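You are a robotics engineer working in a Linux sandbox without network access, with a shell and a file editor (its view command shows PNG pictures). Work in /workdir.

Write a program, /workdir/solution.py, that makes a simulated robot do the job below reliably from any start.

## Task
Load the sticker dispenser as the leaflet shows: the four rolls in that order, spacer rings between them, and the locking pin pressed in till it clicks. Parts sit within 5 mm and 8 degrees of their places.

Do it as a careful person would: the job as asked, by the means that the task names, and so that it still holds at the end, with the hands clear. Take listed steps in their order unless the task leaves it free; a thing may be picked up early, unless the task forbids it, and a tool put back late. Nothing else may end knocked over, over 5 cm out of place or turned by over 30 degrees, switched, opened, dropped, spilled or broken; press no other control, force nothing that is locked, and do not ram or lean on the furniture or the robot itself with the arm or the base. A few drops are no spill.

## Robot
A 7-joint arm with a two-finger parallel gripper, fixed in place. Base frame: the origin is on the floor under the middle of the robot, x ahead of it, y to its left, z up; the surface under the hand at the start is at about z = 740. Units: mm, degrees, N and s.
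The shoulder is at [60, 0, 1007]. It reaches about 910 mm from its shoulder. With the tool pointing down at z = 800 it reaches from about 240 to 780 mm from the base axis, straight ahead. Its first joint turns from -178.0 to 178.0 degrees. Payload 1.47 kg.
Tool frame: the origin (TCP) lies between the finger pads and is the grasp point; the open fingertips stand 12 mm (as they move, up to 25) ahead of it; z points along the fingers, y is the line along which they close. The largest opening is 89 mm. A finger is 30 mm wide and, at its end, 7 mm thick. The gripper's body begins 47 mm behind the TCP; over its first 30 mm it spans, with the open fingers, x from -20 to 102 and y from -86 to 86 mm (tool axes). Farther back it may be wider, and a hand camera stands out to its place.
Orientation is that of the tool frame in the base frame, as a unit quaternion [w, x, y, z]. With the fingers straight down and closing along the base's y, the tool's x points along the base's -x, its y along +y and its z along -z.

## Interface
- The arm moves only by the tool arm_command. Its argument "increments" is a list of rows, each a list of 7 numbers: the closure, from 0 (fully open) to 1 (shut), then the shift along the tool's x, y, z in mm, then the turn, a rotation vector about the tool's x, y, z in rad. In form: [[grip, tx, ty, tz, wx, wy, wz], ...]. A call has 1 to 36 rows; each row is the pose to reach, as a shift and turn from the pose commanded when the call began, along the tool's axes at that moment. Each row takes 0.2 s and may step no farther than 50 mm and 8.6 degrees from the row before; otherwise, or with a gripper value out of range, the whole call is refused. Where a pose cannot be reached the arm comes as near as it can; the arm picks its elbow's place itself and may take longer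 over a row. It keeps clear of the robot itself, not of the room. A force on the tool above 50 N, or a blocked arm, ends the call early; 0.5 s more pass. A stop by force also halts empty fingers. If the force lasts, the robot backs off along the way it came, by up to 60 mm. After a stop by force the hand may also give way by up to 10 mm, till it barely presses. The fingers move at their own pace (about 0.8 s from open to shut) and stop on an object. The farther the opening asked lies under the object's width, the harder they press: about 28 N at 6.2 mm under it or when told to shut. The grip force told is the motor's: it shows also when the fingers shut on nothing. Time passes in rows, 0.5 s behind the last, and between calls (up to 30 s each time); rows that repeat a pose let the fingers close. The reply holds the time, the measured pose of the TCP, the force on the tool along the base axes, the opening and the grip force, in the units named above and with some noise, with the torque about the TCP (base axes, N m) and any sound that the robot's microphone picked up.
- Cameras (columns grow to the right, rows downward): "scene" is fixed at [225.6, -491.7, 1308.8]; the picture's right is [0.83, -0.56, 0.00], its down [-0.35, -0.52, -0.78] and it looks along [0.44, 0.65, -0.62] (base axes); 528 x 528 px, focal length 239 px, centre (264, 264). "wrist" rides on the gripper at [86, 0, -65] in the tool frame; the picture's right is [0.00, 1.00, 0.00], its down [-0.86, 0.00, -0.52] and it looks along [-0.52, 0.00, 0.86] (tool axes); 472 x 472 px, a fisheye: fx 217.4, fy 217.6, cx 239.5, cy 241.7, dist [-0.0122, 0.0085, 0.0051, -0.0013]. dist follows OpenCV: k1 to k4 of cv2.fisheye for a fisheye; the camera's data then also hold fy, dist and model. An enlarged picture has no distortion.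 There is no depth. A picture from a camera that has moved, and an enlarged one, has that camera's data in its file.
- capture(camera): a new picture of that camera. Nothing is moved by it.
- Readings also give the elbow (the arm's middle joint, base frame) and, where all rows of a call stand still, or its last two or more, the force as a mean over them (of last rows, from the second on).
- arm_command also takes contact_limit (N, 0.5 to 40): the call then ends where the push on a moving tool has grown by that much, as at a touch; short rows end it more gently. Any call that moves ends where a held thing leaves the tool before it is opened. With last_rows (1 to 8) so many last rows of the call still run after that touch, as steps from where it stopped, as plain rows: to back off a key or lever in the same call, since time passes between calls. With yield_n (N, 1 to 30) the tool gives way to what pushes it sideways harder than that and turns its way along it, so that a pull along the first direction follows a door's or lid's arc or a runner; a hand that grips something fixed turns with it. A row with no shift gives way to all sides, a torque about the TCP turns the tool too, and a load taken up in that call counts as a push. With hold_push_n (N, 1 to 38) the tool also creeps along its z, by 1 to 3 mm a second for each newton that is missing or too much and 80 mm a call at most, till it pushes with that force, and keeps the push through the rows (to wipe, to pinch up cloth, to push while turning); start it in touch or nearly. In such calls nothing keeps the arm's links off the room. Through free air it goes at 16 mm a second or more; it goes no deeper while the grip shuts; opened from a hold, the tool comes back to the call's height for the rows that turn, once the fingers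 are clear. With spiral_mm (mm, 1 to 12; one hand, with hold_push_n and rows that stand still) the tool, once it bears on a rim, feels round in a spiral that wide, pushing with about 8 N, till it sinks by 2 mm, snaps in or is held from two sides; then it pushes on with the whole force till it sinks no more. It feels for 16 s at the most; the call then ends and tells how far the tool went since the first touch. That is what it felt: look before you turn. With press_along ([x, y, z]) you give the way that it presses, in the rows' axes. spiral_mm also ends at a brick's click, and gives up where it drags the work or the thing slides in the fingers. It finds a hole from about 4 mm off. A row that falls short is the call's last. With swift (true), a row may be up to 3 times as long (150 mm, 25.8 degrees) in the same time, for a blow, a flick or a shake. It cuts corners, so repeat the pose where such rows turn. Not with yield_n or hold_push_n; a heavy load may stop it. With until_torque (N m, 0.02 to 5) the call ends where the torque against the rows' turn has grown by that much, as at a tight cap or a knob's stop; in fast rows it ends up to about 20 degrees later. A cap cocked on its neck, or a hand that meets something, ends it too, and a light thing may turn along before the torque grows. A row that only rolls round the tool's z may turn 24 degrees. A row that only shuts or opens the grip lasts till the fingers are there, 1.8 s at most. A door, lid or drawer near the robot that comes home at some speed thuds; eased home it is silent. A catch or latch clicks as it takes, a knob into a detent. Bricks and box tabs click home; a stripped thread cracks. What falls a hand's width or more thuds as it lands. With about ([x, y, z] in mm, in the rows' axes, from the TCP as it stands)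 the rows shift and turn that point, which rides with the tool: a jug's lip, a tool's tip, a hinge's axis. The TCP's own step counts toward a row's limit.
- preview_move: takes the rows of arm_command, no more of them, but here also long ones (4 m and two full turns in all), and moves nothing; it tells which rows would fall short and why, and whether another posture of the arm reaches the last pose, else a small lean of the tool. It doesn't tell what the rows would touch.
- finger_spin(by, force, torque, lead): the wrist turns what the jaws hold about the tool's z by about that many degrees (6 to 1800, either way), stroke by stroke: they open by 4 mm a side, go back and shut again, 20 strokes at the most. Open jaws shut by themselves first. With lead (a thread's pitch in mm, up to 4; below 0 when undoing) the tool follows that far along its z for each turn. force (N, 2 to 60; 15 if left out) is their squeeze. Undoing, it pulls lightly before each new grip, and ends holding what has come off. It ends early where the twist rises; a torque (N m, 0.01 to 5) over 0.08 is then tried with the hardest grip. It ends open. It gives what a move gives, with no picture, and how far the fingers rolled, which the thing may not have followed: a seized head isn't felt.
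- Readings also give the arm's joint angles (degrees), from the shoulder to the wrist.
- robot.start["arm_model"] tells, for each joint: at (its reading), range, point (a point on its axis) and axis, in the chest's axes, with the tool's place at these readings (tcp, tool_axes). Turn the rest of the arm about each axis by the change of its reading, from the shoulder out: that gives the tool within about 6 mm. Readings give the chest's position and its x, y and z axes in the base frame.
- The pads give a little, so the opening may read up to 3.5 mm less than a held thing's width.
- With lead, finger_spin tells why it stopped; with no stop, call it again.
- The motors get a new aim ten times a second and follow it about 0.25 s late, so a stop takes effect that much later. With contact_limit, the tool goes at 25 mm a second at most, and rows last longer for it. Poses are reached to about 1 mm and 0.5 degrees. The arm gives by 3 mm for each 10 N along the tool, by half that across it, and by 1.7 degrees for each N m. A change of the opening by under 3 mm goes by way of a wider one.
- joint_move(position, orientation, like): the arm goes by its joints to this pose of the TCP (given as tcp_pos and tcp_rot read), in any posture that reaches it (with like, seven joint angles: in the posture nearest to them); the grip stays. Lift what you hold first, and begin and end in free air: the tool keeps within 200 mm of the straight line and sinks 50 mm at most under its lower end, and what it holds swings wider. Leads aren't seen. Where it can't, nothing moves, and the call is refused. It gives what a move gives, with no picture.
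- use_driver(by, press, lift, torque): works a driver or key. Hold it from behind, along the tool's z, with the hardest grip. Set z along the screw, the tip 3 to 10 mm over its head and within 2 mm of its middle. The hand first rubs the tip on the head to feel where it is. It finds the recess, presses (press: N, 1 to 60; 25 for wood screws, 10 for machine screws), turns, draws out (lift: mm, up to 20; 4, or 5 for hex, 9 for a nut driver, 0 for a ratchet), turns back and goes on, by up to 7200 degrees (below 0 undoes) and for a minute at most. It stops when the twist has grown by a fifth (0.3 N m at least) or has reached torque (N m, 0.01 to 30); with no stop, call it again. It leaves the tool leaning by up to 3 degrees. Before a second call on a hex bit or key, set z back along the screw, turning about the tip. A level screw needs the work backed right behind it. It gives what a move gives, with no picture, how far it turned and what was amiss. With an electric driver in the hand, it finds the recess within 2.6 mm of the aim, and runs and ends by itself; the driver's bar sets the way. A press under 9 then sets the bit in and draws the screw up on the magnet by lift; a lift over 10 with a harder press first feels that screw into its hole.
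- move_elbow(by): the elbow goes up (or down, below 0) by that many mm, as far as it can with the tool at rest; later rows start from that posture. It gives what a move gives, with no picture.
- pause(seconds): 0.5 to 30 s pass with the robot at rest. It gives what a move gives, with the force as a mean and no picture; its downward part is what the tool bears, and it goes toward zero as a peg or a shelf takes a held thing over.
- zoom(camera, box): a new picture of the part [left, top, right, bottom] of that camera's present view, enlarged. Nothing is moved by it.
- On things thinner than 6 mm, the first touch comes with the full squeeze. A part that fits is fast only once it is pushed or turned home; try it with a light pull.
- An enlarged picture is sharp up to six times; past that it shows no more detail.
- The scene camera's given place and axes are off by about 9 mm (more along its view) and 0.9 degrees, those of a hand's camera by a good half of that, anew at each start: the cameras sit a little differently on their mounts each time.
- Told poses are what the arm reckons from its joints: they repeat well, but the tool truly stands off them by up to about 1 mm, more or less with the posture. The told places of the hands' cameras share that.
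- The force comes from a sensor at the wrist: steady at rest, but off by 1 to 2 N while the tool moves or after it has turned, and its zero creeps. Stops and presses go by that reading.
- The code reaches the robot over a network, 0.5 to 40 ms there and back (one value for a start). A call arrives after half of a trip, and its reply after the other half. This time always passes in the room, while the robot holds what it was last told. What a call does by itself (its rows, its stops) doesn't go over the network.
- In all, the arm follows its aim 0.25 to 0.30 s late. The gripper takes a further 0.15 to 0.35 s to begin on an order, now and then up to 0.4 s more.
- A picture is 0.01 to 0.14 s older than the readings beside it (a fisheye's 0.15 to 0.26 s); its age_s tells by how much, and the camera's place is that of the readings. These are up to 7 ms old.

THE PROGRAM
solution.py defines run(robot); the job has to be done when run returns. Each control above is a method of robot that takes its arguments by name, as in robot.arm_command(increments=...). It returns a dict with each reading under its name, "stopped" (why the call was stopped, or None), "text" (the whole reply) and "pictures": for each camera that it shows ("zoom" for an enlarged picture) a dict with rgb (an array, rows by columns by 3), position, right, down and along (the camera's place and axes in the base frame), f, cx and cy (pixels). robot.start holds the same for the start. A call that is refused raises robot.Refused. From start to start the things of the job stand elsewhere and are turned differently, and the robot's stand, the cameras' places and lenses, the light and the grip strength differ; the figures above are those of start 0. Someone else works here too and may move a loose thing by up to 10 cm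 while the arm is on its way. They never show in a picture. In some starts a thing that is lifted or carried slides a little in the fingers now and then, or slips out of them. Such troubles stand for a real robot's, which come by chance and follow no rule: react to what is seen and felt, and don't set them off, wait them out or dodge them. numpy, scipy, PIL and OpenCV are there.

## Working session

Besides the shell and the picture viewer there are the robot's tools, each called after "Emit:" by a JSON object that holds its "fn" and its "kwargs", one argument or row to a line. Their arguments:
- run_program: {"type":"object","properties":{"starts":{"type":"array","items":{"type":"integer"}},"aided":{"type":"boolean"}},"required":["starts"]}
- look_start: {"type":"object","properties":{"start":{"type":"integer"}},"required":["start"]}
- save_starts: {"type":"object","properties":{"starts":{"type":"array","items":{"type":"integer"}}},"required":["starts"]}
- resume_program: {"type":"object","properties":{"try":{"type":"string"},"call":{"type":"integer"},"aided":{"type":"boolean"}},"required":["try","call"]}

Start 0 reads:
time: 0.0
tcp_pos: [309.0, 386.5, 1113.9]
tcp_rot: [-0.001, 0.002, 1.0, 0.001]
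wrist_force: [0.0, 0.0, 0.0]
ft_torque: [0.0, 0.0, 0.0]
grip_width: 88.8
grip_force: 0.0
joint angles: [56.8, -2.9, 0.4, 96.1, 0.1, 86.8, -122.7]
elbow: [80.0, 31.0, 1302.1]
chest position: [0.1, -0.0, 1006.9]
chest axes: [[1.0, -0.0004, 0.0], [0.0004, 1.0, 0.0], [0.0, 0.0, 1.0]]
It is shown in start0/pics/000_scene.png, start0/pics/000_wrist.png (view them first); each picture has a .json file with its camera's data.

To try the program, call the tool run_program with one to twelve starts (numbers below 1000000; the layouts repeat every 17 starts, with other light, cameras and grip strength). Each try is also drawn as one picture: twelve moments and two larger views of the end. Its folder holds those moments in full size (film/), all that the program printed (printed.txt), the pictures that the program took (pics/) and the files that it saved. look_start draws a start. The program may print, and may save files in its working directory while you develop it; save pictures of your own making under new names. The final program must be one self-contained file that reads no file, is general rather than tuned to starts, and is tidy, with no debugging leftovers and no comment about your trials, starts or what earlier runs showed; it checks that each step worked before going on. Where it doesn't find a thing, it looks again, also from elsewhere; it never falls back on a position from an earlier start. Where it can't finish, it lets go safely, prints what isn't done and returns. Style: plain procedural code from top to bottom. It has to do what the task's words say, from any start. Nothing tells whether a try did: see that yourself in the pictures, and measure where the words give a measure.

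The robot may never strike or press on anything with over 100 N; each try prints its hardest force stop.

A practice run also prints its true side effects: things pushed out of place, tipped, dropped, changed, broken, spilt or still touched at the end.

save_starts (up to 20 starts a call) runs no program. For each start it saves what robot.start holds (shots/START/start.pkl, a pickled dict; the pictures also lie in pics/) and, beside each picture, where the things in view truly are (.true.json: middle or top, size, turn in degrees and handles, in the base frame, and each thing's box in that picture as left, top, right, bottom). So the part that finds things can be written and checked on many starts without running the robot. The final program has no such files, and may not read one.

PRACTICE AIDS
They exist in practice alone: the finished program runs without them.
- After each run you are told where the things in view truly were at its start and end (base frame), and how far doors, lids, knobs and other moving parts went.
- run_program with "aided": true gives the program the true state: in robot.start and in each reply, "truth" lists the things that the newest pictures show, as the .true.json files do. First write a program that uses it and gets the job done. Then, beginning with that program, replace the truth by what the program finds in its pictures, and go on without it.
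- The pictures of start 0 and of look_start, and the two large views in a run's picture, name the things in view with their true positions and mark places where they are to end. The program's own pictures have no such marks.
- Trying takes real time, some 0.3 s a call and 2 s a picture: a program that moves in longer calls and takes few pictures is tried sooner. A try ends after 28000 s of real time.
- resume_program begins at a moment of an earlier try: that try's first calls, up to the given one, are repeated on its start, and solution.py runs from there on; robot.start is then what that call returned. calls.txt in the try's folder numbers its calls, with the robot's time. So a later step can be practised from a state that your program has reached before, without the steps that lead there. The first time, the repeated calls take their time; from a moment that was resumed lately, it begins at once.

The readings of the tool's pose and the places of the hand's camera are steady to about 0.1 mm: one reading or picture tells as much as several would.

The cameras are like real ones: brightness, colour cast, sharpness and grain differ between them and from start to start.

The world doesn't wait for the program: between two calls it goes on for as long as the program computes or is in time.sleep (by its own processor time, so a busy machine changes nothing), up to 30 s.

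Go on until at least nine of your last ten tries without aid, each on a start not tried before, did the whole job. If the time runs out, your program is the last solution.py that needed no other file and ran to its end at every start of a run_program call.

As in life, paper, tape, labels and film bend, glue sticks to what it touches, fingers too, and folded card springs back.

```bash
cd /workdir; ls -laR . | head -50; cat start0/pics/*.json; nproc; free -g; python3 -c "import cv2, numpy, scipy; print(cv2.__version__, numpy.__version__, scipy.__version__)"
```

```text
.:
total 16
drwxr-xr-x  4 agent agent 4096 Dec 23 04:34 .
drwxr-xr-x 22 root  root  4096 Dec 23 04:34 ..
drwxr-xr-x  2 agent agent 4096 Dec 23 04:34 pics
drwxr-xr-x  3 agent agent 4096 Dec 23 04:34 start0

./pics:
total 8
drwxr-xr-x 2 agent agent 4096 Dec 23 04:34 .
drwxr-xr-x 4 agent agent 4096 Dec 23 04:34 ..

./start0:
total 12
drwxr-xr-x 3 agent agent 4096 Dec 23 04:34 .
drwxr-xr-x 4 agent agent 4096 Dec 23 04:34 ..
drwxr-xr-x 2 agent agent 4096 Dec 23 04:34 pics

./start0/pics:
total 704
drwxr-xr-x 2 agent agent   4096 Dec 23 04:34 .
drwxr-xr-x 3 agent agent   4096 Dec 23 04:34 ..
-rw-r--r-- 1 agent agent    196 Jan  1  1970 000_scene.json
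-rw-r--r-- 1 agent agent 443411 Jan  1  1970 000_scene.png
-rw-r--r-- 1 agent agent    270 Jan  1  1970 000_wrist.json
-rw-r--r-- 1 agent agent 257776 Jan  1  1970 000_wrist.png
{"position": [225.6, -491.7, 1308.8], "right": [0.8285, -0.5599, 0.0], "down": [-0.3481, -0.5151, -0.7833], "along": [0.4386, 0.649, -0.6217], "f": 238.9, "cx": 264.0, "cy": 264.0, "age_s": 0.046}{"position": [223.3, 386.4, 1178.5], "right": [0.0011, 1.0, 0.0009], "down": [0.8555, -0.0014, 0.5179], "along": [0.5179, 0.0001, -0.8555], "f": 217.4, "cx": 239.5, "cy": 241.7, "fy": 217.6, "dist": [-0.0122, 0.0085, 0.0051, -0.0013], "model": "fisheye", "age_s": 0.211}2
               total        used        free      shared  buff/cache   available
Mem:               3           0           3           0           0           3
Swap:              0           0           0
4.12.0 2.3.5 1.16.1
```

View /workdir/start0/pics/000_scene.png

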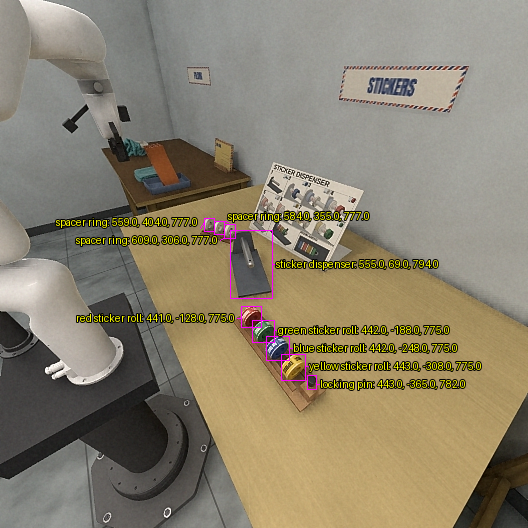

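View /workdir/start0/pics/000_wrist.png

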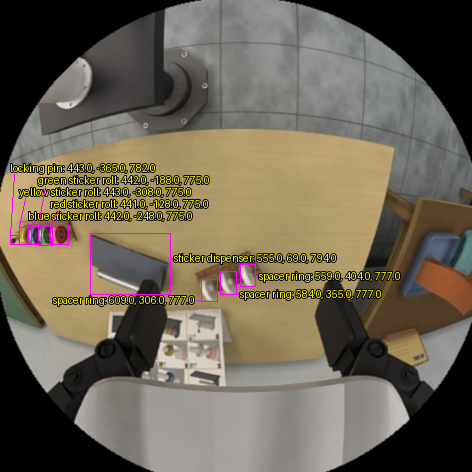

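Emit:
{"fn": "save_starts", "kwargs": {
  "starts": [0,1,2,3,4,5,6,7,8,9,10,11,12,13,14,15,16]
}}

```text
shots/0: start.pkl, pics/000_scene.true.json, pics/000_wrist.true.json
shots/1: start.pkl, pics/000_scene.true.json, pics/000_wrist.true.json
shots/2: start.pkl, pics/000_scene.true.json, pics/000_wrist.true.json
shots/3: start.pkl, pics/000_scene.true.json, pics/000_wrist.true.json
shots/4: start.pkl, pics/000_scene.true.json, pics/000_wrist.true.json
shots/5: start.pkl, pics/000_scene.true.json, pics/000_wrist.true.json
shots/6: start.pkl, pics/000_scene.true.json, pics/000_wrist.true.json
shots/7: start.pkl, pics/000_scene.true.json, pics/000_wrist.true.json
shots/8: start.pkl, pics/000_scene.true.json, pics/000_wrist.true.json
shots/9: start.pkl, pics/000_scene.true.json, pics/000_wrist.true.json
shots/10: start.pkl, pics/000_scene.true.json, pics/000_wrist.true.json
shots/11: start.pkl, pics/000_scene.true.json, pics/000_wrist.true.json
shots/12: start.pkl, pics/000_scene.true.json, pics/000_wrist.true.json
shots/13: start.pkl, pics/000_scene.true.json, pics/000_wrist.true.json
shots/14: start.pkl, pics/000_scene.true.json, pics/000_wrist.true.json
shots/15: start.pkl, pics/000_scene.true.json, pics/000_wrist.true.json
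shots/16: start.pkl, pics/000_scene.true.json, pics/000_wrist.true.json
```

Emit:
{"fn": "look_start", "kwargs": {
  "start": 1
}}

```text
time: 0.0
tcp_pos: [403.1, -275.9, 1034.3]
tcp_rot: [0.0, -0.001, 1.0, 0.0]
wrist_force: [0.0, 0.0, 0.0]
ft_torque: [0.0, 0.0, 0.0]
grip_width: 88.8
grip_force: 0.1
joint angles: [-41.1, -7.5, 2.2, 114.1, 0.3, 73.4, 140.9]
elbow: [71.9, -8.0, 1304.1]
chest position: [0.0, 0.0, 1007.1]
chest axes: [[1.0, 0.0, 0.0], [0.0, 1.0, 0.0], [0.0, 0.0, 1.0]]
pictures: runs/002_start1/pics/000_scene.png, runs/002_start1/pics/000_wrist.png
```

```bash
cd /workdir; cat shots/0/pics/000_scene.true.json; echo; python3 -c "
import pickle
d=pickle.load(open('shots/0/start.pkl','rb'))
for k,v in d.items():
    if k=='pictures':
        for c,p in v.items(): print(c,{a:(b if a!='rgb' else b.shape) for a,b in p.items()})
    else: print(k,v)
"
python3 -c "
import json
for s in range(17):
    print(s)
    for t in json.load(open(f'shots/{s}/pics/000_scene.true.json')): print('  ',t)
" | cut -c1-250 | head -200
```

```text
{"time_s": 0.0, "things": [{"name": "sticker dispenser", "centre": [555.0, 69.0, 794.0], "size": [240.0, 110.0, 109.0], "yaw": -112.0, "tilt": 0, "foot_top_z": [740.0, 849.0], "box": [230, 230, 272, 298]}, {"name": "blue sticker roll", "centre": [442.0, -248.0, 775.0], "size": [54.0, 54.0, 25.0], "yaw": -180.0, "tilt": 90, "foot_top_z": [748.0, 802.0], "box": [266, 336, 289, 360]}, {"name": "spacer ring", "centre": [559.0, 404.0, 777.0], "size": [58.0, 58.0, 12.0], "yaw": 27.0, "tilt": 90, "foot_top_z": [748.0, 806.0], "box": [204, 218, 214, 231]}, {"name": "red sticker roll", "centre": [441.0, -128.0, 775.0], "size": [54.0, 54.0, 25.0], "yaw": -180.0, "tilt": 90, "foot_top_z": [748.0, 802.0], "box": [241, 306, 261, 327]}, {"name": "spacer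 ring", "centre": [584.0, 355.0, 777.0], "size": [58.0, 58.0, 12.0], "yaw": 27.0, "tilt": 90, "foot_top_z": [748.0, 806.0], "box": [214, 221, 224, 234]}, {"name": "yellow sticker roll", "centre": [443.0, -308.0, 775.0], "size": [54.0, 54.0, 25.0], "yaw": -180.0, "tilt": 90, "foot_top_z": [748.0, 802.0], "box": [281, 354, 305, 380]}, {"name": "spacer ring", "centre": [609.0, 306.0, 777.0], "size": [58.0, 58.0, 12.0], "yaw": 27.0, "tilt": 90, "foot_top_z": [748.0, 806.0], "box": [224, 224, 235, 238]}, {"name": "green sticker roll", "centre": [442.0, -188.0, 775.0], "size": [54.0, 54.0, 25.0], "yaw": -180.0, "tilt": 90, "foot_top_z": [748.0, 802.0], "box": [252, 320, 274, 342]}, {"name": "locking pin", "centre": [443.0, -365.0, 782.0], "size": [18.0, 18.0, 63.0], "yaw": -90.0, "tilt": 0, "foot_top_z": [751.0, 814.0], "box": [307, 375, 316, 389]}]}
stopped None
text time: 0.0
tcp_pos: [309.0, 386.5, 1113.9]
tcp_rot: [-0.001, 0.002, 1.0, 0.001]
wrist_force: [0.0, 0.0, 0.0]
ft_torque: [0.0, 0.0, 0.0]
grip_width: 88.8
grip_force: 0.0
joint angles: [56.8, -2.9, 0.4, 96.1, 0.1, 86.8, -122.7]
elbow: [80.0, 31.0, 1302.1]
chest position: [0.1, -0.0, 1006.9]
chest axes: [[1.0, -0.0004, 0.0], [0.0004, 1.0, 0.0], [0.0, 0.0, 1.0]]
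time 0.0
tcp_pos [309.0, 386.5, 1113.9]
tcp_rot [-0.001, 0.002, 1.0, 0.001]
wrist_force [0.0, 0.0, 0.0]
ft_torque [0.0, 0.0, 0.0]
grip_width 88.8
grip_force 0.0
joint angles [56.8, -2.9, 0.4, 96.1, 0.1, 86.8, -122.7]
elbow [80.0, 31.0, 1302.1]
chest position [0.1, -0.0, 1006.9]
chest axes [[1.0, -0.0004, 0.0], [0.0004, 1.0, 0.0], [0.0, 0.0, 1.0]]
scene {'position': array([ 225.6, -491.7, 1308.8]), 'right': array([ 0.8285, -0.5599,  0.    ]), 'down': array([-0.3481, -0.5151, -0.7833]), 'along': array([ 0.4386,  0.649 , -0.6217]), 'f': 238.9, 'cx': 264.0, 'cy': 264.0, 'age_s': 0.046, 'rgb': (528, 528, 3)}
wrist {'position': array([ 223.3,  386.4, 1178.5]), 'right': array([1.1e-03, 1.0e+00, 9.0e-04]), 'down': array([ 0.8555, -0.0014,  0.5179]), 'along': array([ 5.179e-01,  1.000e-04, -8.555e-01]), 'f': 217.4, 'cx': 239.5, 'cy': 241.7, 'fy': 217.6, 'dist': array([-0.0122,  0.0085,  0.0051, -0.0013]), 'model': 'fisheye', 'age_s': 0.211, 'rgb': (472, 472, 3)}
arm_model {'at': [56.81, -2.93, 0.38, 96.09, 0.11, 86.8, -122.69], 'range': [[-175.0, 175.0], [-116.0, 118.0], [-175.0, 175.0], [-3.0, 181.0], [-175.0, 175.0], [-95.0, 178.0], [-175.0, 175.0]], 'point': [[60.0, 0.0, 0.0], [60.0, 0.0, 0.0], [51.8, -12.6, 292.6], [80.2, 31.5, 295.3], [267.8, 322.5, 353.8], [267.8, 322.5, 353.8], [308.9, 386.5, 256.9]], 'axis': [[0.0, 0.0, 1.0], [-0.8368, 0.5474, 0.0], [-0.028, -0.0428, 0.9987], [-0.8404, 0.5419, -0.0003], [0.5411, 0.8392, -0.0551], [-0.8404, 0.542, 0.0015], [-0.0009, 0.0014, -1.0]], 'slides': [False, False, False, False, False, False, False], 'tcp': [308.8, 386.7, 107.1], 'tool_axes': [[-1.0, 0.0022, 0.0009], [0.0022, 1.0, 0.0014], [-0.0009, 0.0014, -1.0]]}
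0
   time_s
   things
1
   time_s
   things
2
   time_s
   things
3
   time_s
   things
4
   time_s
   things
5
   time_s
   things
6
   time_s
   things
7
   time_s
   things
8
   time_s
   things
9
   time_s
   things
10
   time_s
   things
11
   time_s
   things
12
   time_s
   things
13
   time_s
   things
14
   time_s
   things
15
   time_s
   things
16
   time_s
   things
```

View /workdir/runs/002_start1/pics/000_scene.png

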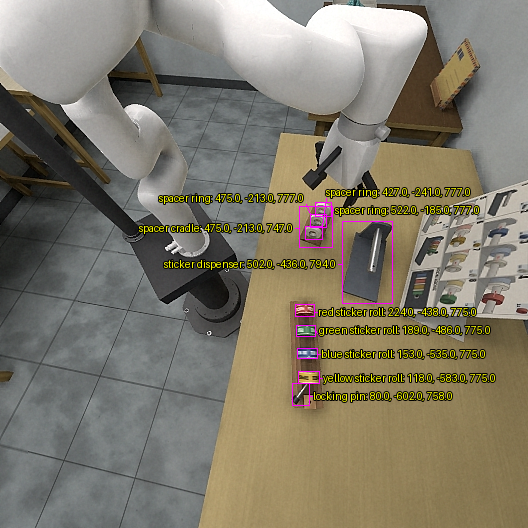

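```bash
cd /workdir; python3 -c "
import json,pickle
for s in range(17):
    d=pickle.load(open(f'shots/{s}/start.pkl','rb'))
    print(s, d['tcp_pos'], d['tcp_rot'], d['joint angles'], 'cam',d['pictures']['scene']['position'], d['pictures']['scene']['f'], d['chest position'])
    T={}
    for c in ['scene','wrist']:
      for t in json.load(open(f'shots/{s}/pics/000_{c}.true.json'))['things']: T[(t['name'],tuple(t['centre']))]=t
    for k in sorted(T):
        t=T[k]; print('   ',t['name'],t['centre'],t['size'],t['yaw'],t['tilt'],t['foot_top_z'],{a:b for a,b in t.items() if a not in ('name','centre','size','yaw','tilt','foot_top_z','box')})
" | sed 's/\.0\b//g'
python3 -c "
from PIL import Image
for c,n in (('scene',528),('wrist',472)):
  for k,rng in enumerate((range(0,9),range(9,17))):
    M=Image.new('RGB',(3*n,3*n))
    for i,s in enumerate(rng):
        M.paste(Image.open(f'/workdir/shots/{s}/pics/000_{c}.png'),((i%3)*n,(i//3)*n))
    M.save(f'/tmp/m_{c}{k}.png')
"
```

```text
0 [309, 386.5, 1113.9] [-0.001, 0.002, 1, 0.001] [56.8, -2.9, 0.4, 96.1, 0.1, 86.8, -122.7] cam [ 225.6 -491.7 1308.8] 238.9 [0.1, -0, 1006.9]
    blue sticker roll [442, -248, 775] [54, 54, 25] -180 90 [748, 802] {}
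    green sticker roll [442, -188, 775] [54, 54, 25] -180 90 [748, 802] {}
    locking pin [443, -365, 782] [18, 18, 63] -90 0 [751, 814] {}
    red sticker roll [441, -128, 775] [54, 54, 25] -180 90 [748, 802] {}
    spacer ring [559, 404, 777] [58, 58, 12] 27 90 [748, 806] {}
    spacer ring [584, 355, 777] [58, 58, 12] 27 90 [748, 806] {}
    spacer ring [609, 306, 777] [58, 58, 12] 27 90 [748, 806] {}
    sticker dispenser [555, 69, 794] [240, 110, 109] -112 0 [740, 849] {}
    yellow sticker roll [443, -308, 775] [54, 54, 25] -180 90 [748, 802] {}
1 [403.1, -275.9, 1034.3] [0, -0.001, 1, 0] [-41.1, -7.5, 2.2, 114.1, 0.3, 73.4, 140.9] cam [  53.1 -495.7 1455.4] 215.7 [0, 0, 1007.1]
    blue sticker roll [153, -535, 775] [54, 54, 25] 144 90 [748, 802] {}
    green sticker roll [189, -486, 775] [54, 54, 25] 144 90 [748, 802] {}
    locking pin [80, -602, 758] [18, 18, 63] -77 93 [746, 770] {}
    red sticker roll [224, -438, 775] [54, 54, 25] 144 90 [748, 802] {}
    spacer cradle [475, -213, 747] [160, 80, 13] -149 0 [740, 753] {}
    spacer ring [427, -241, 777] [58, 58, 12] -59 90 [748, 806] {}
    spacer ring [475, -213, 777] [58, 58, 12] -59 90 [748, 806] {}
    spacer ring [522, -185, 777] [58, 58, 12] -59 90 [748, 806] {}
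    sticker dispenser [502, -436, 794] [240, 110, 109] -146 0 [740, 849] {}
    yellow sticker roll [118, -583, 775] [54, 54, 25] 144 90 [748, 802] {}
2 [288.6, 350.7, 1061.6] [0, 0, 1, 0] [56.4, -11.8, 0.5, 113.9, 0.1, 77.9, -123.1] cam [ 397.7 -491.9 1467.2] 253 [-0.1, 0.2, 1007]
    blue sticker roll [525, -197, 775] [54, 54, 25] -162 90 [748, 802] {}
    green sticker roll [506, -140, 775] [54, 54, 25] -162 90 [748, 802] {}
    locking pin [561, -308, 782] [18, 18, 63] -72 0 [751, 814] {}
    red sticker roll [487, -83, 775] [54, 54, 25] -162 90 [748, 802] {}
    spacer cradle [417, 338, 747] [160, 80, 13] -89 0 [740, 753] {}
    spacer ring [416, 393, 777] [58, 58, 12] 1 90 [748, 806] {}
    spacer ring [417, 338, 777] [58, 58, 12] 1 90 [748, 806] {}
    spacer ring [418, 283, 777] [58, 58, 12] 1 90 [748, 806] {}
    sticker dispenser [521, 153, 794] [240, 110, 109] 175 0 [740, 849] {}
    yellow sticker roll [543, -254, 775] [54, 54, 25] -162 90 [748, 802] {}
3 [388.8, -48.3, 1073.9] [0, 0.001, 1, 0] [65.1, -51.3, -45.7, 123.3, -34.2, 96.4, -151.9] cam [ 397.5 -642.1 1467.5] 216.6 [0.1, -0.1, 1006.8]
    blue sticker roll [574, -297, 775] [54, 54, 25] 177 90 [748, 802] {}
    green sticker roll [578, -237, 775] [54, 54, 25] 177 90 [748, 802] {}
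    locking pin [551, -438, 771] [18, 18, 63] -35 0 [740, 803] {}
    red sticker roll [581, -177, 775] [54, 54, 25] 177 90 [748, 802] {}
    spacer ring [617, 258, 777] [58, 58, 12] -40 90 [748, 806] {}
    spacer ring [652, 300, 777] [58, 58, 12] -40 90 [748, 806] {}
    spacer ring [687, 342, 777] [58, 58, 12] -40 90 [748, 806] {}
    sticker dispenser [566, -8, 794] [240, 110, 109] -23 0 [740, 849] {}
    yellow sticker roll [571, -357, 775] [54, 54, 25] 177 90 [748, 802] {}
4 [421.2, 125.4, 1016.5] [0.001, 0, 1, -0.003] [90.8, -39, -55.6, 125.4, -32, 80.9, -132.1] cam [  56.9 -640.  1312.6] 205.9 [-0, 0, 1007]
    blue sticker roll [632, -198, 775] [54, 54, 25] -173 90 [748, 802] {}
    green sticker roll [625, -139, 775] [54, 54, 25] -173 90 [748, 802] {}
    locking pin [646, -315, 782] [18, 18, 63] -83 0 [751, 814] {}
    red sticker roll [617, -79, 775] [54, 54, 25] -173 90 [748, 802] {}
    spacer cradle [568, 396, 747] [160, 80, 13] -93 0 [740, 753] {}
    spacer ring [565, 341, 777] [58, 58, 12] -3 90 [748, 806] {}
    spacer ring [568, 396, 777] [58, 58, 12] -3 90 [748, 806] {}
    spacer ring [571, 451, 777] [58, 58, 12] -3 90 [748, 806] {}
    sticker dispenser [563, 183, 794] [240, 110, 109] 164 0 [740, 849] {}
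    yellow sticker roll [640, -258, 775] [54, 54, 25] -173 90 [748, 802] {}
5 [165, -485.8, 1093.1] [0, -0.001, 1, 0] [-77.2, 4, -0.6, 91.6, 0, 84.5, 102.1] cam [ 397.2 -499.  1464.3] 227.1 [-0, -0.1, 1007]
    blue sticker roll [337, -567, 775] [54, 54, 25] 154 90 [748, 802] {}
    green sticker roll [363, -513, 775] [54, 54, 25] 154 90 [748, 802] {}
    locking pin [286, -673, 782] [18, 18, 63] -116 0 [751, 814] {}
    red sticker roll [389, -459, 775] [54, 54, 25] 154 90 [748, 802] {}
    roll cradle [341, -558, 759] [290, 80, 38] -116 0 [740, 778] {}
    spacer ring [615, -179, 777] [58, 58, 12] -46 90 [748, 806] {}
    spacer ring [654, -140, 777] [58, 58, 12] -46 90 [748, 806] {}
    spacer ring [693, -102, 777] [58, 58, 12] -46 90 [748, 806] {}
    sticker dispenser [632, -341, 794] [240, 110, 109] -140 0 [740, 849] {}
    yellow sticker roll [311, -621, 775] [54, 54, 25] 154 90 [748, 802] {}
6 [401.3, -20.9, 1088.1] [0, 0, 1, 0] [-83.7, -53.4, 47.4, 119, 37, 100.7, 137.3] cam [ 399.1 -494.9 1465.1] 204.7 [0, -0, 1007]
    blue sticker roll [391, -490, 775] [54, 54, 25] 156 90 [748, 802] {}
    green sticker roll [416, -435, 775] [54, 54, 25] 156 90 [748, 802] {}
    locking pin [344, -597, 782] [18, 18, 63] -114 0 [751, 814] {}
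    red sticker roll [440, -380, 775] [54, 54, 25] 156 90 [748, 802] {}
    spacer ring [713, -17, 777] [58, 58, 12] -40 90 [748, 806] {}
    spacer ring [748, 25, 777] [58, 58, 12] -40 90 [748, 806] {}
    spacer ring [784, 68, 777] [58, 58, 12] -40 90 [748, 806] {}
    sticker dispenser [629, -216, 794] [240, 110, 109] -151 0 [740, 849] {}
    yellow sticker roll [367, -545, 775] [54, 54, 25] 156 90 [748, 802] {}
7 [391.8, -18.2, 1091.4] [0, 0, 1, 0] [80.9, -58.4, -46.1, 119.2, -39.5, 104.9, -139.8] cam [ 404.9  492.9 1297.5] 208.8 [0.1, 0.1, 1007]
    blue sticker roll [538, -185, 775] [54, 54, 25] -162 90 [748, 802] {}
    green sticker roll [519, -128, 775] [54, 54, 25] -162 90 [748, 802] {}
    red sticker roll [500, -71, 775] [54, 54, 25] -162 90 [748, 802] {}
    roll cradle [535, -175, 759] [290, 80, 38] -72 0 [740, 778] {}
    spacer ring [579, 358, 777] [58, 58, 12] -28 90 [748, 806] {}
    spacer ring [605, 407, 777] [58, 58, 12] -28 90 [748, 806] {}
    spacer ring [630, 456, 777] [58, 58, 12] -28 90 [748, 806] {}
    sticker dispenser [647, 130, 794] [240, 110, 109] -111 0 [740, 849] {}
    yellow sticker roll [557, -242, 775] [54, 54, 25] -162 90 [748, 802] {}
8 [425.7, 181.7, 1076.3] [0, 0, 1, 0] [79.6, -20.5, -44.2, 113, -14.3, 82.3, -140.7] cam [  58.8 -641.4 1313.3] 264 [0.1, 0, 1007]
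    blue sticker roll [747, -103, 775] [54, 54, 25] 169 90 [748, 802] {}
    green sticker roll [759, -44, 775] [54, 54, 25] 169 90 [748, 802] {}
    locking pin [724, -218, 782] [18, 18, 63] -101 0 [751, 814] {}
    red sticker roll [770, 15, 775] [54, 54, 25] 169 90 [748, 802] {}
    spacer cradle [600, 430, 747] [160, 80, 13] -116 0 [740, 753] {}
    spacer ring [576, 381, 777] [58, 58, 12] -26 90 [748, 806] {}
    spacer ring [600, 430, 777] [58, 58, 12] -26 90 [748, 806] {}
    spacer ring [624, 480, 777] [58, 58, 12] -26 90 [748, 806] {}
    sticker dispenser [678, 204, 794] [240, 110, 109] 27 0 [740, 849] {}
    yellow sticker roll [736, -162, 775] [54, 54, 25] 169 90 [748, 802] {}
9 [110.6, -343.7, 1113.1] [0, -0.001, 1, 0] [-81.8, -24.5, 0.2, 116.7, 0.1, 87.9, 98.2] cam [ 397.8 -644.  1466.2] 227.7 [0.1, 0.2, 1007.1]
    blue sticker roll [174, -681, 775] [54, 54, 25] 128 90 [748, 802] {}
    green sticker roll [221, -644, 775] [54, 54, 25] 128 90 [748, 802] {}
    locking pin [71, -778, 771] [18, 18, 63] -109 0 [740, 803] {}
    red sticker roll [268, -607, 775] [54, 54, 25] 128 90 [748, 802] {}
    spacer ring [600, -342, 777] [58, 58, 12] -46 90 [748, 806] {}
    spacer ring [640, -304, 777] [58, 58, 12] -46 90 [748, 806] {}
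    spacer ring [680, -266, 777] [58, 58, 12] -46 90 [748, 806] {}
    sticker dispenser [464, -415, 794] [240, 110, 109] -20 0 [740, 849] {}
    yellow sticker roll [127, -719, 775] [54, 54, 25] 128 90 [748, 802] {}
10 [137.6, -445.5, 1047.8] [0.001, 0, 1, 0] [-80.2, -5.3, 0, 109.5, 0.1, 75.8, 99.8] cam [  54.5 -645.4 1295.9] 237.7 [-0, 0, 1007]
    blue sticker roll [219, -606, 775] [54, 54, 25] 123 90 [748, 802] {}
    green sticker roll [269, -573, 775] [54, 54, 25] 123 90 [748, 802] {}
    locking pin [149, -672, 758] [18, 18, 63] -167 93 [746, 770] {}
    red sticker roll [319, -541, 775] [54, 54, 25] 123 90 [748, 802] {}
    roll cradle [227, -600, 759] [290, 80, 38] -147 0 [740, 778] {}
    spacer ring [657, -325, 777] [58, 58, 12] -13 90 [748, 806] {}
    spacer ring [670, -271, 777] [58, 58, 12] -13 90 [748, 806] {}
    spacer ring [682, -218, 777] [58, 58, 12] -13 90 [748, 806] {}
    sticker dispenser [407, -355, 794] [240, 110, 109] -108 0 [740, 849] {}
    yellow sticker roll [168, -639, 775] [54, 54, 25] 123 90 [748, 802] {}
11 [392.7, 361.4, 1046] [0, 0.001, 1, 0] [46.8, 2.3, 0.6, 101.2, 0, 76.5, -132.5] cam [ 225.2 -491.6 1298.9] 236.1 [-0.1, 0.1, 1007]
    blue sticker roll [510, -318, 775] [54, 54, 25] -159 90 [748, 802] {}
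    green sticker roll [488, -263, 775] [54, 54, 25] -159 90 [748, 802] {}
    locking pin [579, -428, 754] [18, 18, 63] 35 101 [739, 770] {}
    red sticker roll [466, -207, 775] [54, 54, 25] -159 90 [748, 802] {}
    spacer cradle [442, 239, 747] [160, 80, 13] -54 0 [740, 753] {}
    spacer ring [409, 283, 777] [58, 58, 12] 36 90 [748, 806] {}
    spacer ring [442, 239, 777] [58, 58, 12] 36 90 [748, 806] {}
    spacer ring [474, 195, 777] [58, 58, 12] 36 90 [748, 806] {}
    sticker dispenser [532, 9, 794] [240, 110, 109] 34 0 [740, 849] {}
    yellow sticker roll [532, -374, 775] [54, 54, 25] -159 90 [748, 802] {}
12 [171.9, -388.2, 1073.6] [0, 0, 1, 0] [-73.7, -14.5, -0.2, 114.6, 0, 80, 106.1] cam [ 220.3 -644.7 1465.6] 240.6 [-0, 0, 1007.1]
    blue sticker roll [340, -625, 775] [54, 54, 25] 116 90 [748, 802] {}
    green sticker roll [394, -599, 775] [54, 54, 25] 116 90 [748, 802] {}
    locking pin [224, -705, 771] [18, 18, 63] 14 0 [740, 803] {}
    red sticker roll [448, -573, 775] [54, 54, 25] 116 90 [748, 802] {}
    roll cradle [349, -620, 759] [290, 80, 38] -154 0 [740, 778] {}
    spacer ring [688, -180, 777] [58, 58, 12] -9 90 [748, 806] {}
    spacer ring [697, -126, 777] [58, 58, 12] -9 90 [748, 806] {}
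    spacer ring [705, -71, 777] [58, 58, 12] -9 90 [748, 806] {}
    sticker dispenser [580, -381, 794] [240, 110, 109] -8 0 [740, 849] {}
    yellow sticker roll [286, -651, 775] [54, 54, 25] 116 90 [748, 802] {}
13 [416.5, 201.5, 1029.2] [0, 0, 1, 0] [65, -15.9, -31.5, 120.5, -8.6, 73.3, -143] cam [ 402.5  640.9 1308.1] 231.4 [0.1, -0.1, 1006.9]
    blue sticker roll [641, -231, 775] [54, 54, 25] -164 90 [748, 802] {}
    green sticker roll [624, -174, 775] [54, 54, 25] -164 90 [748, 802] {}
    locking pin [674, -344, 782] [18, 18, 63] -74 0 [751, 814] {}
    red sticker roll [607, -116, 775] [54, 54, 25] -164 90 [748, 802] {}
    spacer cradle [498, 356, 747] [160, 80, 13] -105 0 [740, 753] {}
    spacer ring [484, 303, 777] [58, 58, 12] -15 90 [748, 806] {}
    spacer ring [498, 356, 777] [58, 58, 12] -15 90 [748, 806] {}
    spacer ring [512, 409, 777] [58, 58, 12] -15 90 [748, 806] {}
    sticker dispenser [623, 78, 794] [240, 110, 109] -146 0 [740, 849] {}
    yellow sticker roll [658, -289, 775] [54, 54, 25] -164 90 [748, 802] {}
14 [403.5, -162.4, 1084.4] [0, 0, 1, -0.001] [-37.5, -19.5, 10, 116.9, 3.3, 82.2, 151.5] cam [  55.5 -646.5 1466.3] 232.6 [-0, 0, 1007]
    blue sticker roll [152, -672, 775] [54, 54, 25] 144 90 [748, 802] {}
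    green sticker roll [188, -624, 775] [54, 54, 25] 144 90 [748, 802] {}
    locking pin [105, -768, 782] [18, 18, 63] -108 3 [750, 814] {}
    red sticker roll [223, -576, 775] [54, 54, 25] 144 90 [748, 802] {}
    spacer ring [591, -373, 777] [58, 58, 12] -62 90 [748, 806] {}
    spacer ring [640, -347, 777] [58, 58, 12] -62 90 [748, 806] {}
    spacer ring [688, -321, 777] [58, 58, 12] -62 90 [748, 806] {}
    sticker dispenser [441, -497, 794] [240, 110, 109] -79 0 [740, 849] {}
    yellow sticker roll [117, -721, 775] [54, 54, 25] 144 90 [748, 802] {}
15 [281, 424.1, 1015.8] [0, 0, 1, 0] [59.8, 0.2, 2.7, 108.7, 0, 71.2, -117.5] cam [ 400.1  494.8 1455.3] 243 [0.1, 0, 1006.8]
    blue sticker roll [609, -221, 775] [54, 54, 25] -174 90 [748, 802] {}
    green sticker roll [603, -161, 775] [54, 54, 25] -174 90 [748, 802] {}
    locking pin [603, -362, 752] [18, 18, 63] -145 72 [732, 771] {}
    red sticker roll [597, -101, 775] [54, 54, 25] -174 90 [748, 802] {}
    spacer cradle [581, 368, 747] [160, 80, 13] -124 0 [740, 753] {}
    spacer ring [550, 322, 777] [58, 58, 12] -34 90 [748, 806] {}
    spacer ring [581, 368, 777] [58, 58, 12] -34 90 [748, 806] {}
    spacer ring [612, 413, 777] [58, 58, 12] -34 90 [748, 806] {}
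    sticker dispenser [628, 51, 794] [240, 110, 109] 18 0 [740, 849] {}
    yellow sticker roll [615, -280, 775] [54, 54, 25] -174 90 [748, 802] {}
16 [475.5, 89.8, 1052.7] [0, -0.001, 1, -0.002] [92.4, -31.6, -63.2, 112.6, -28.2, 83.9, -143.7] cam [ 222.8 -643.9 1466. ] 203.7 [-0.1, -0.1, 1007.1]
    blue sticker roll [253, -546, 775] [54, 54, 25] 146 90 [748, 802] {}
    green sticker roll [286, -496, 775] [54, 54, 25] 146 90 [748, 802] {}
    locking pin [187, -642, 782] [18, 18, 63] -124 0 [751, 814] {}
    red sticker roll [320, -446, 775] [54, 54, 25] 146 90 [748, 802] {}
    spacer cradle [672, -160, 747] [160, 80, 13] -152 0 [740, 753] {}
    spacer ring [624, -186, 777] [58, 58, 12] -62 90 [748, 806] {}
    spacer ring [672, -160, 777] [58, 58, 12] -62 90 [748, 806] {}
    spacer ring [721, -134, 777] [58, 58, 12] -62 90 [748, 806] {}
    sticker dispenser [568, -407, 794] [240, 110, 109] -174 0 [740, 849] {}
    yellow sticker roll [219, -595, 775] [54, 54, 25] 146 90 [748, 802] {}
```

View /tmp/m_scene0.png

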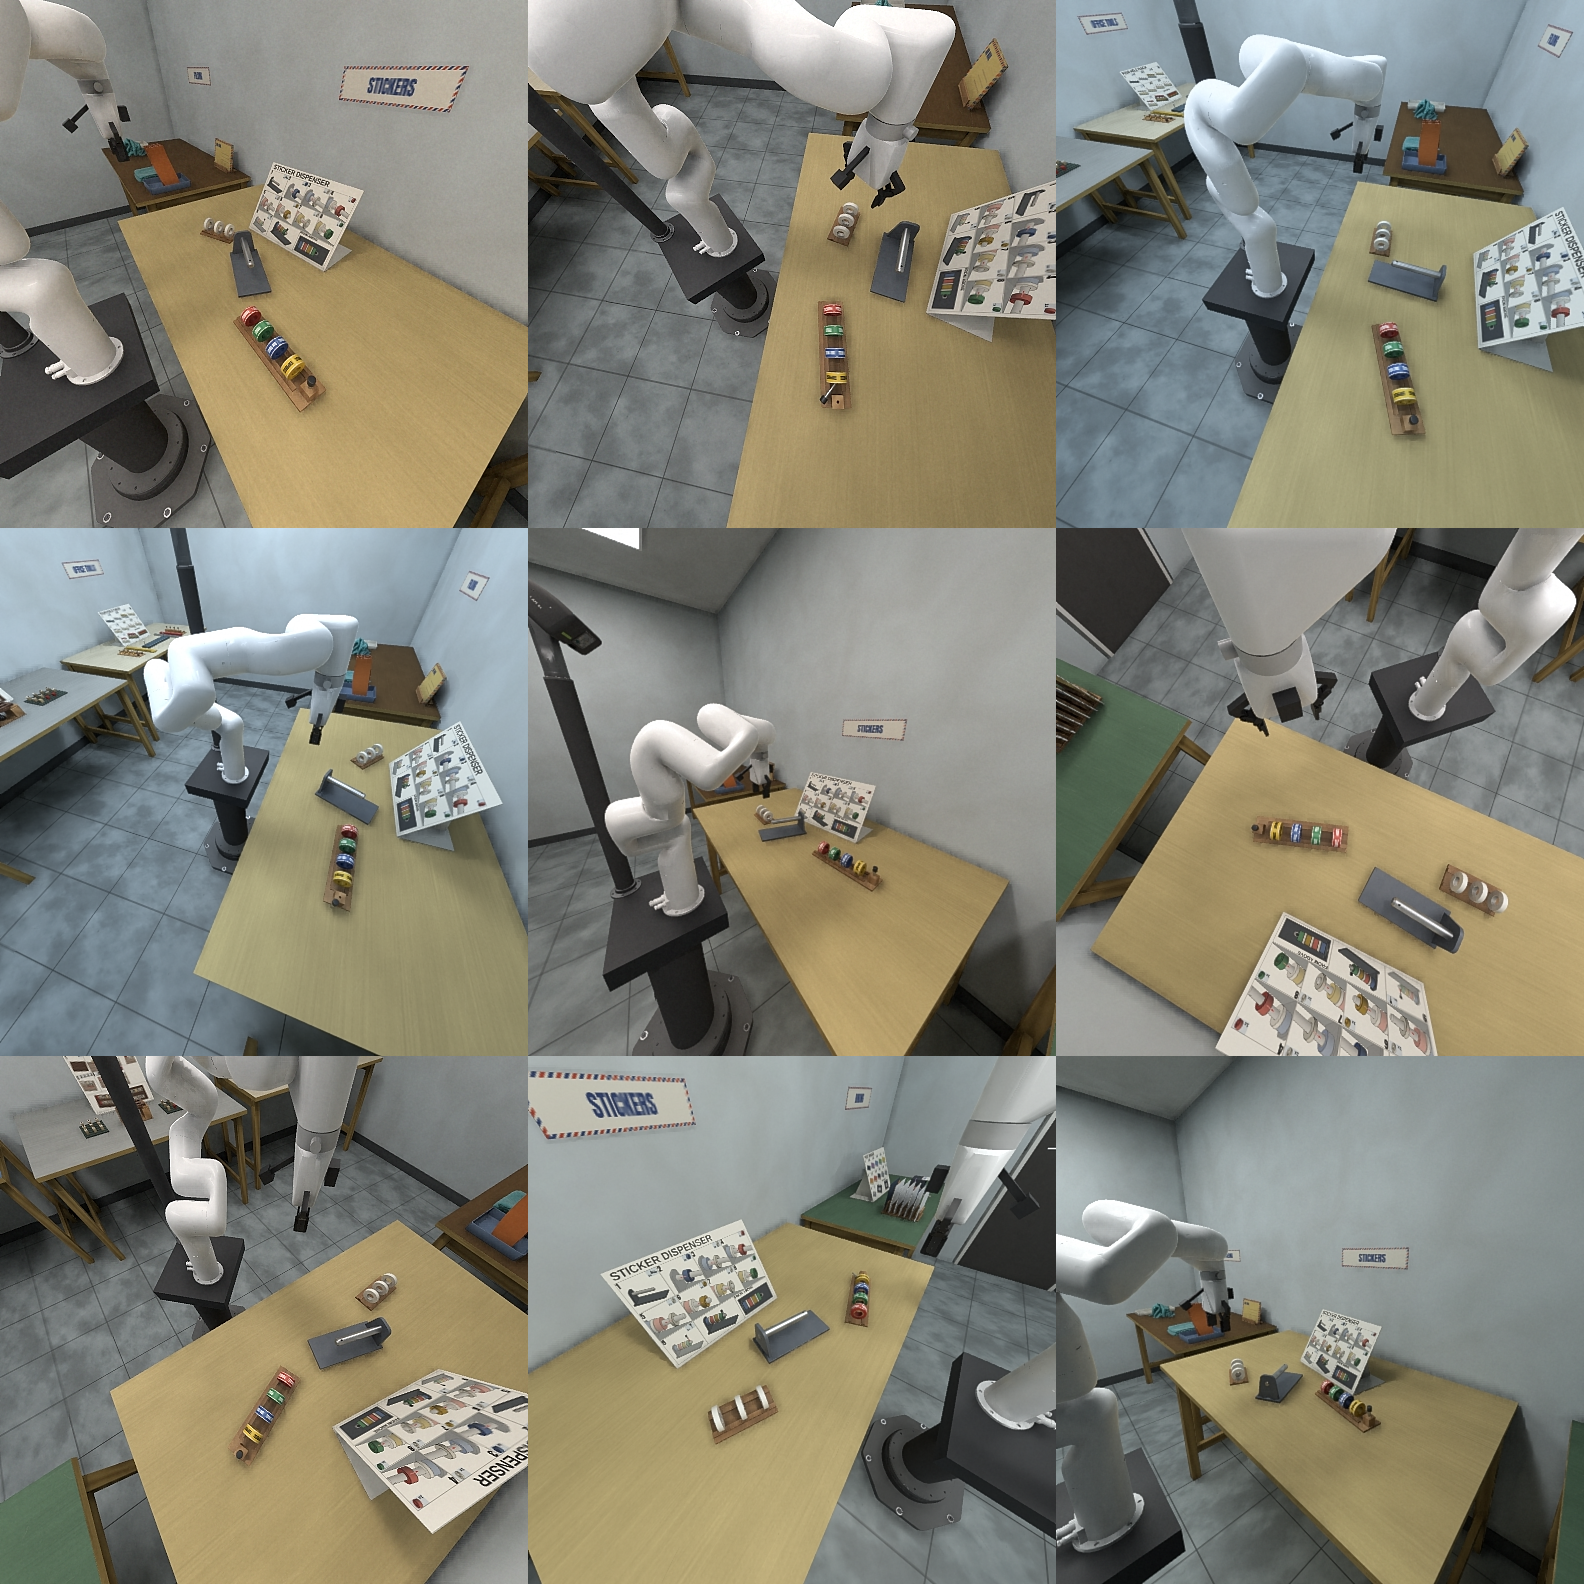

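View /tmp/m_wrist0.png

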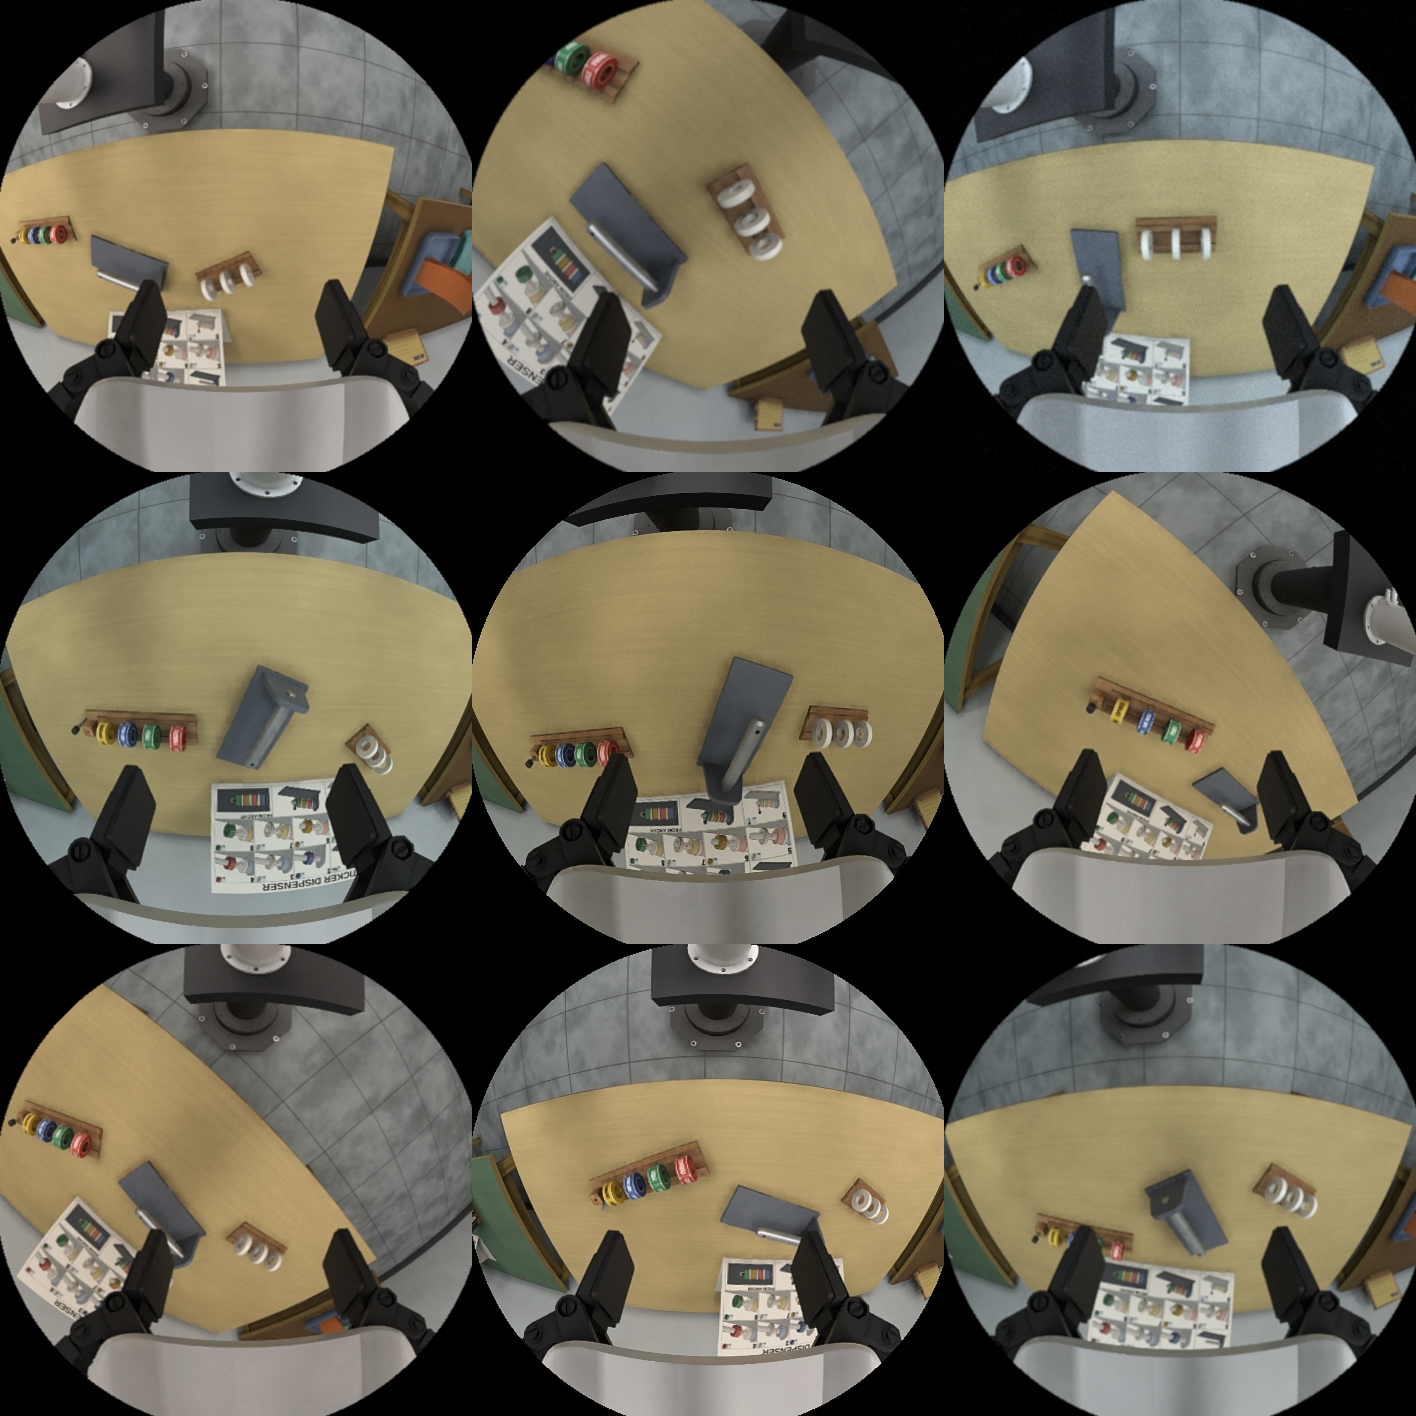

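```bash
cd /workdir; mkdir -p dev; cat > solution.py <<'EOF'
import numpy as np
def proj(p, X):
    d=np.array(X,float)-p['position']
    x,y,z=d@p['right'],d@p['down'],d@p['along']
    return p['cx']+p['f']*x/z, p['cy']+p['f']*y/z
def run(robot):
    s=robot.start
    p=s['pictures']['scene']
    print(s['truth'])
    for t in s['truth'] if isinstance(s['truth'],list) else s['truth']['things']:
        if t['name'] in('sticker dispenser','locking pin'):
            u,v=proj(p,t['centre'])
            r=robot.zoom(camera='scene',box=[int(u-44),int(v-44),int(u+44),int(v+44)])
            print(r['text'], {k:v for k,v in r['pictures']['zoom'].items() if k!='rgb'}, r['pictures']['zoom']['rgb'].shape)
    r=robot.zoom(camera='scene',box=[245,155,365,275])
    r=robot.zoom(camera='wrist',box=[150,200,300,350])
    print(r['text'], {k:v for k,v in r['pictures']['zoom'].items() if k!='rgb'}, r['pictures']['zoom']['rgb'].shape)
    r=robot.arm_command(increments=[[0,0,0,0,0,0,0]])
    print(r['text'], r.keys(), r['pictures'].keys())
EOF
```

```text
(no output)
```

Emit:
{"fn": "run_program", "kwargs": {
  "starts": [0],
  "aided": true
}}

```text
start 0: the program ran to its end; ended at 1 s after 5 calls; force stops 0; side effects: none; picture: runs/003_start0/film.png
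truly, at the start (base frame, mm): sticker dispenser middle [555.0, 69.0, 794.0], turned -112.0 degrees; blue sticker roll middle [442.0, -248.0, 775.0], turned -180.0 degrees; spacer ring middle [559.0, 404.0, 777.0], turned 27.0 degrees; red sticker roll middle [441.0, -128.0, 775.0], turned -180.0 degrees; spacer ring middle [584.0, 355.0, 777.0], turned 27.0 degrees; yellow sticker roll middle [443.0, -308.0, 775.0], turned -180.0 degrees; spacer ring middle [609.0, 306.0, 777.0], turned 27.0 degrees; green sticker roll middle [442.0, -188.0, 775.0], turned -180.0 degrees; locking pin middle [443.0, -365.0, 782.0], turned -90.0 degrees
truly, at the end (base frame, mm): sticker dispenser middle [555.0, 69.0, 794.0], turned -112.0 degrees; blue sticker roll middle [442.0, -248.0, 775.0], turned -180.0 degrees; spacer ring middle [559.0, 404.0, 777.0], turned 27.0 degrees; red sticker roll middle [441.0, -128.0, 775.0], turned -180.0 degrees; spacer ring middle [584.0, 355.0, 777.0], turned 27.0 degrees; yellow sticker roll middle [443.0, -308.0, 775.0], turned -180.0 degrees; spacer ring middle [609.0, 306.0, 777.0], turned 27.0 degrees; green sticker roll middle [442.0, -188.0, 775.0], turned -180.0 degrees; locking pin middle [443.0, -365.0, 782.0], turned -90.0 degrees
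ot_top_z': [748.0, 806.0]}, {'name': 'red sticker roll', 'centre': [441.0, -128.0, 775.0], 'size': [54.0, 54.0, 25.0], 'yaw': -180.0, 'tilt': 90, 'foot_top_z': [748.0, 802.0]}, {'name': 'spacer ring', 'centre': [584.0, 355.0, 777.0], 'size': [58.0, 58.0, 12.0], 'yaw': 27.0, 'tilt': 90, 'foot_top_z': [748.0, 806.0]}, {'name': 'yellow sticker roll', 'centre': [443.0, -308.0, 775.0], 'size': [54.0, 54.0, 25.0], 'yaw': -180.0, 'tilt': 90, 'foot_top_z': [748.0, 802.0]}, {'name': 'spacer ring', 'centre': [609.0, 306.0, 777.0], 'size': [58.0, 58.0, 12.0], 'yaw': 27.0, 'tilt': 90, 'foot_top_z': [748.0, 806.0]}, {'name': 'green sticker roll', 'centre': [442.0, -188.0, 775.0], 'size': [54.0, 54.0, 25.0], 'yaw': -180.0, 'tilt': 90, 'foot_top_z': [748.0, 802.0]}, {'name': 'locking pin', 'centre': [443.0, -365.0, 782.0], 'size': [18.0, 18.0, 63.0], 'yaw': -90.0, 'tilt': 0, 'foot_top_z': [751.0, 814.0]}]
6.00 times; it has an f, cx and cy of its own {'position': array([ 225.6, -491.7, 1308.8]), 'right': array([ 0.8285, -0.5599,  0.    ]), 'down': array([-0.3481, -0.5151, -0.7833]), 'along': array([ 0.4386,  0.649 , -0.6217]), 'f': 1433.1, 'cx': 336.0, 'cy': 270.0, 'age_s': 0.076} (528, 528, 3)
6.00 times; it has an f, cx and cy of its own {'position': array([ 225.6, -491.7, 1308.8]), 'right': array([ 0.8285, -0.5599,  0.    ]), 'down': array([-0.3481, -0.5151, -0.7833]), 'along': array([ 0.4386,  0.649 , -0.6217]), 'f': 1433.1, 'cx': -42.0, 'cy': -504.0, 'age_s': 0.096} (528, 528, 3)
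2.73 times; it has an f, cx and cy of its own {'position': array([ 223.3,  386.3, 1178.5]), 'right': array([9.e-04, 1.e+00, 6.e-04]), 'down': array([ 0.8554, -0.001 ,  0.5181]), 'along': array([ 0.5182,  0.    , -0.8554]), 'f': 592.6, 'cx': 285.8, 'cy': 124.1, 'age_s': 0.21} (472, 472, 3)
time: 0.9
tcp_pos: [308.9, 386.6, 1113.9]
tcp_rot: [-0.001, 0.001, 1.0, 0.001]
wrist_force: [0.3, -0.1, -0.1]
mean force: [0.12, -0.06, 0.04]
ft_torque: [0.01, 0.05, 0.0]
grip_width: 88.8
grip_force: 0.1
joint angles: [56.8, -2.9, 0.4, 96.1, 0.1, 86.8, -122.7]
elbow: [80.0, 32.1, 1302.0]
joints allow a turn about the tool's z of: [290.0, -50.0]
chest position: [0.1, -0.0, 1006.9]
chest axes: [[1.0, 0.0, 0.0], [0.0, 1.0, 0.0], [0.0, 0.0, 1.0]] dict_keys(['stopped', 'text', 'time', 'tcp_pos', 'tcp_rot', 'wrist_force', 'mean force', 'ft_torque', 'grip_width', 'grip_force', 'joint angles', 'elbow', "joints allow a turn about the tool's z of", 'chest position', 'chest axes', 'truth', 'pictures']) dict_keys([])
```

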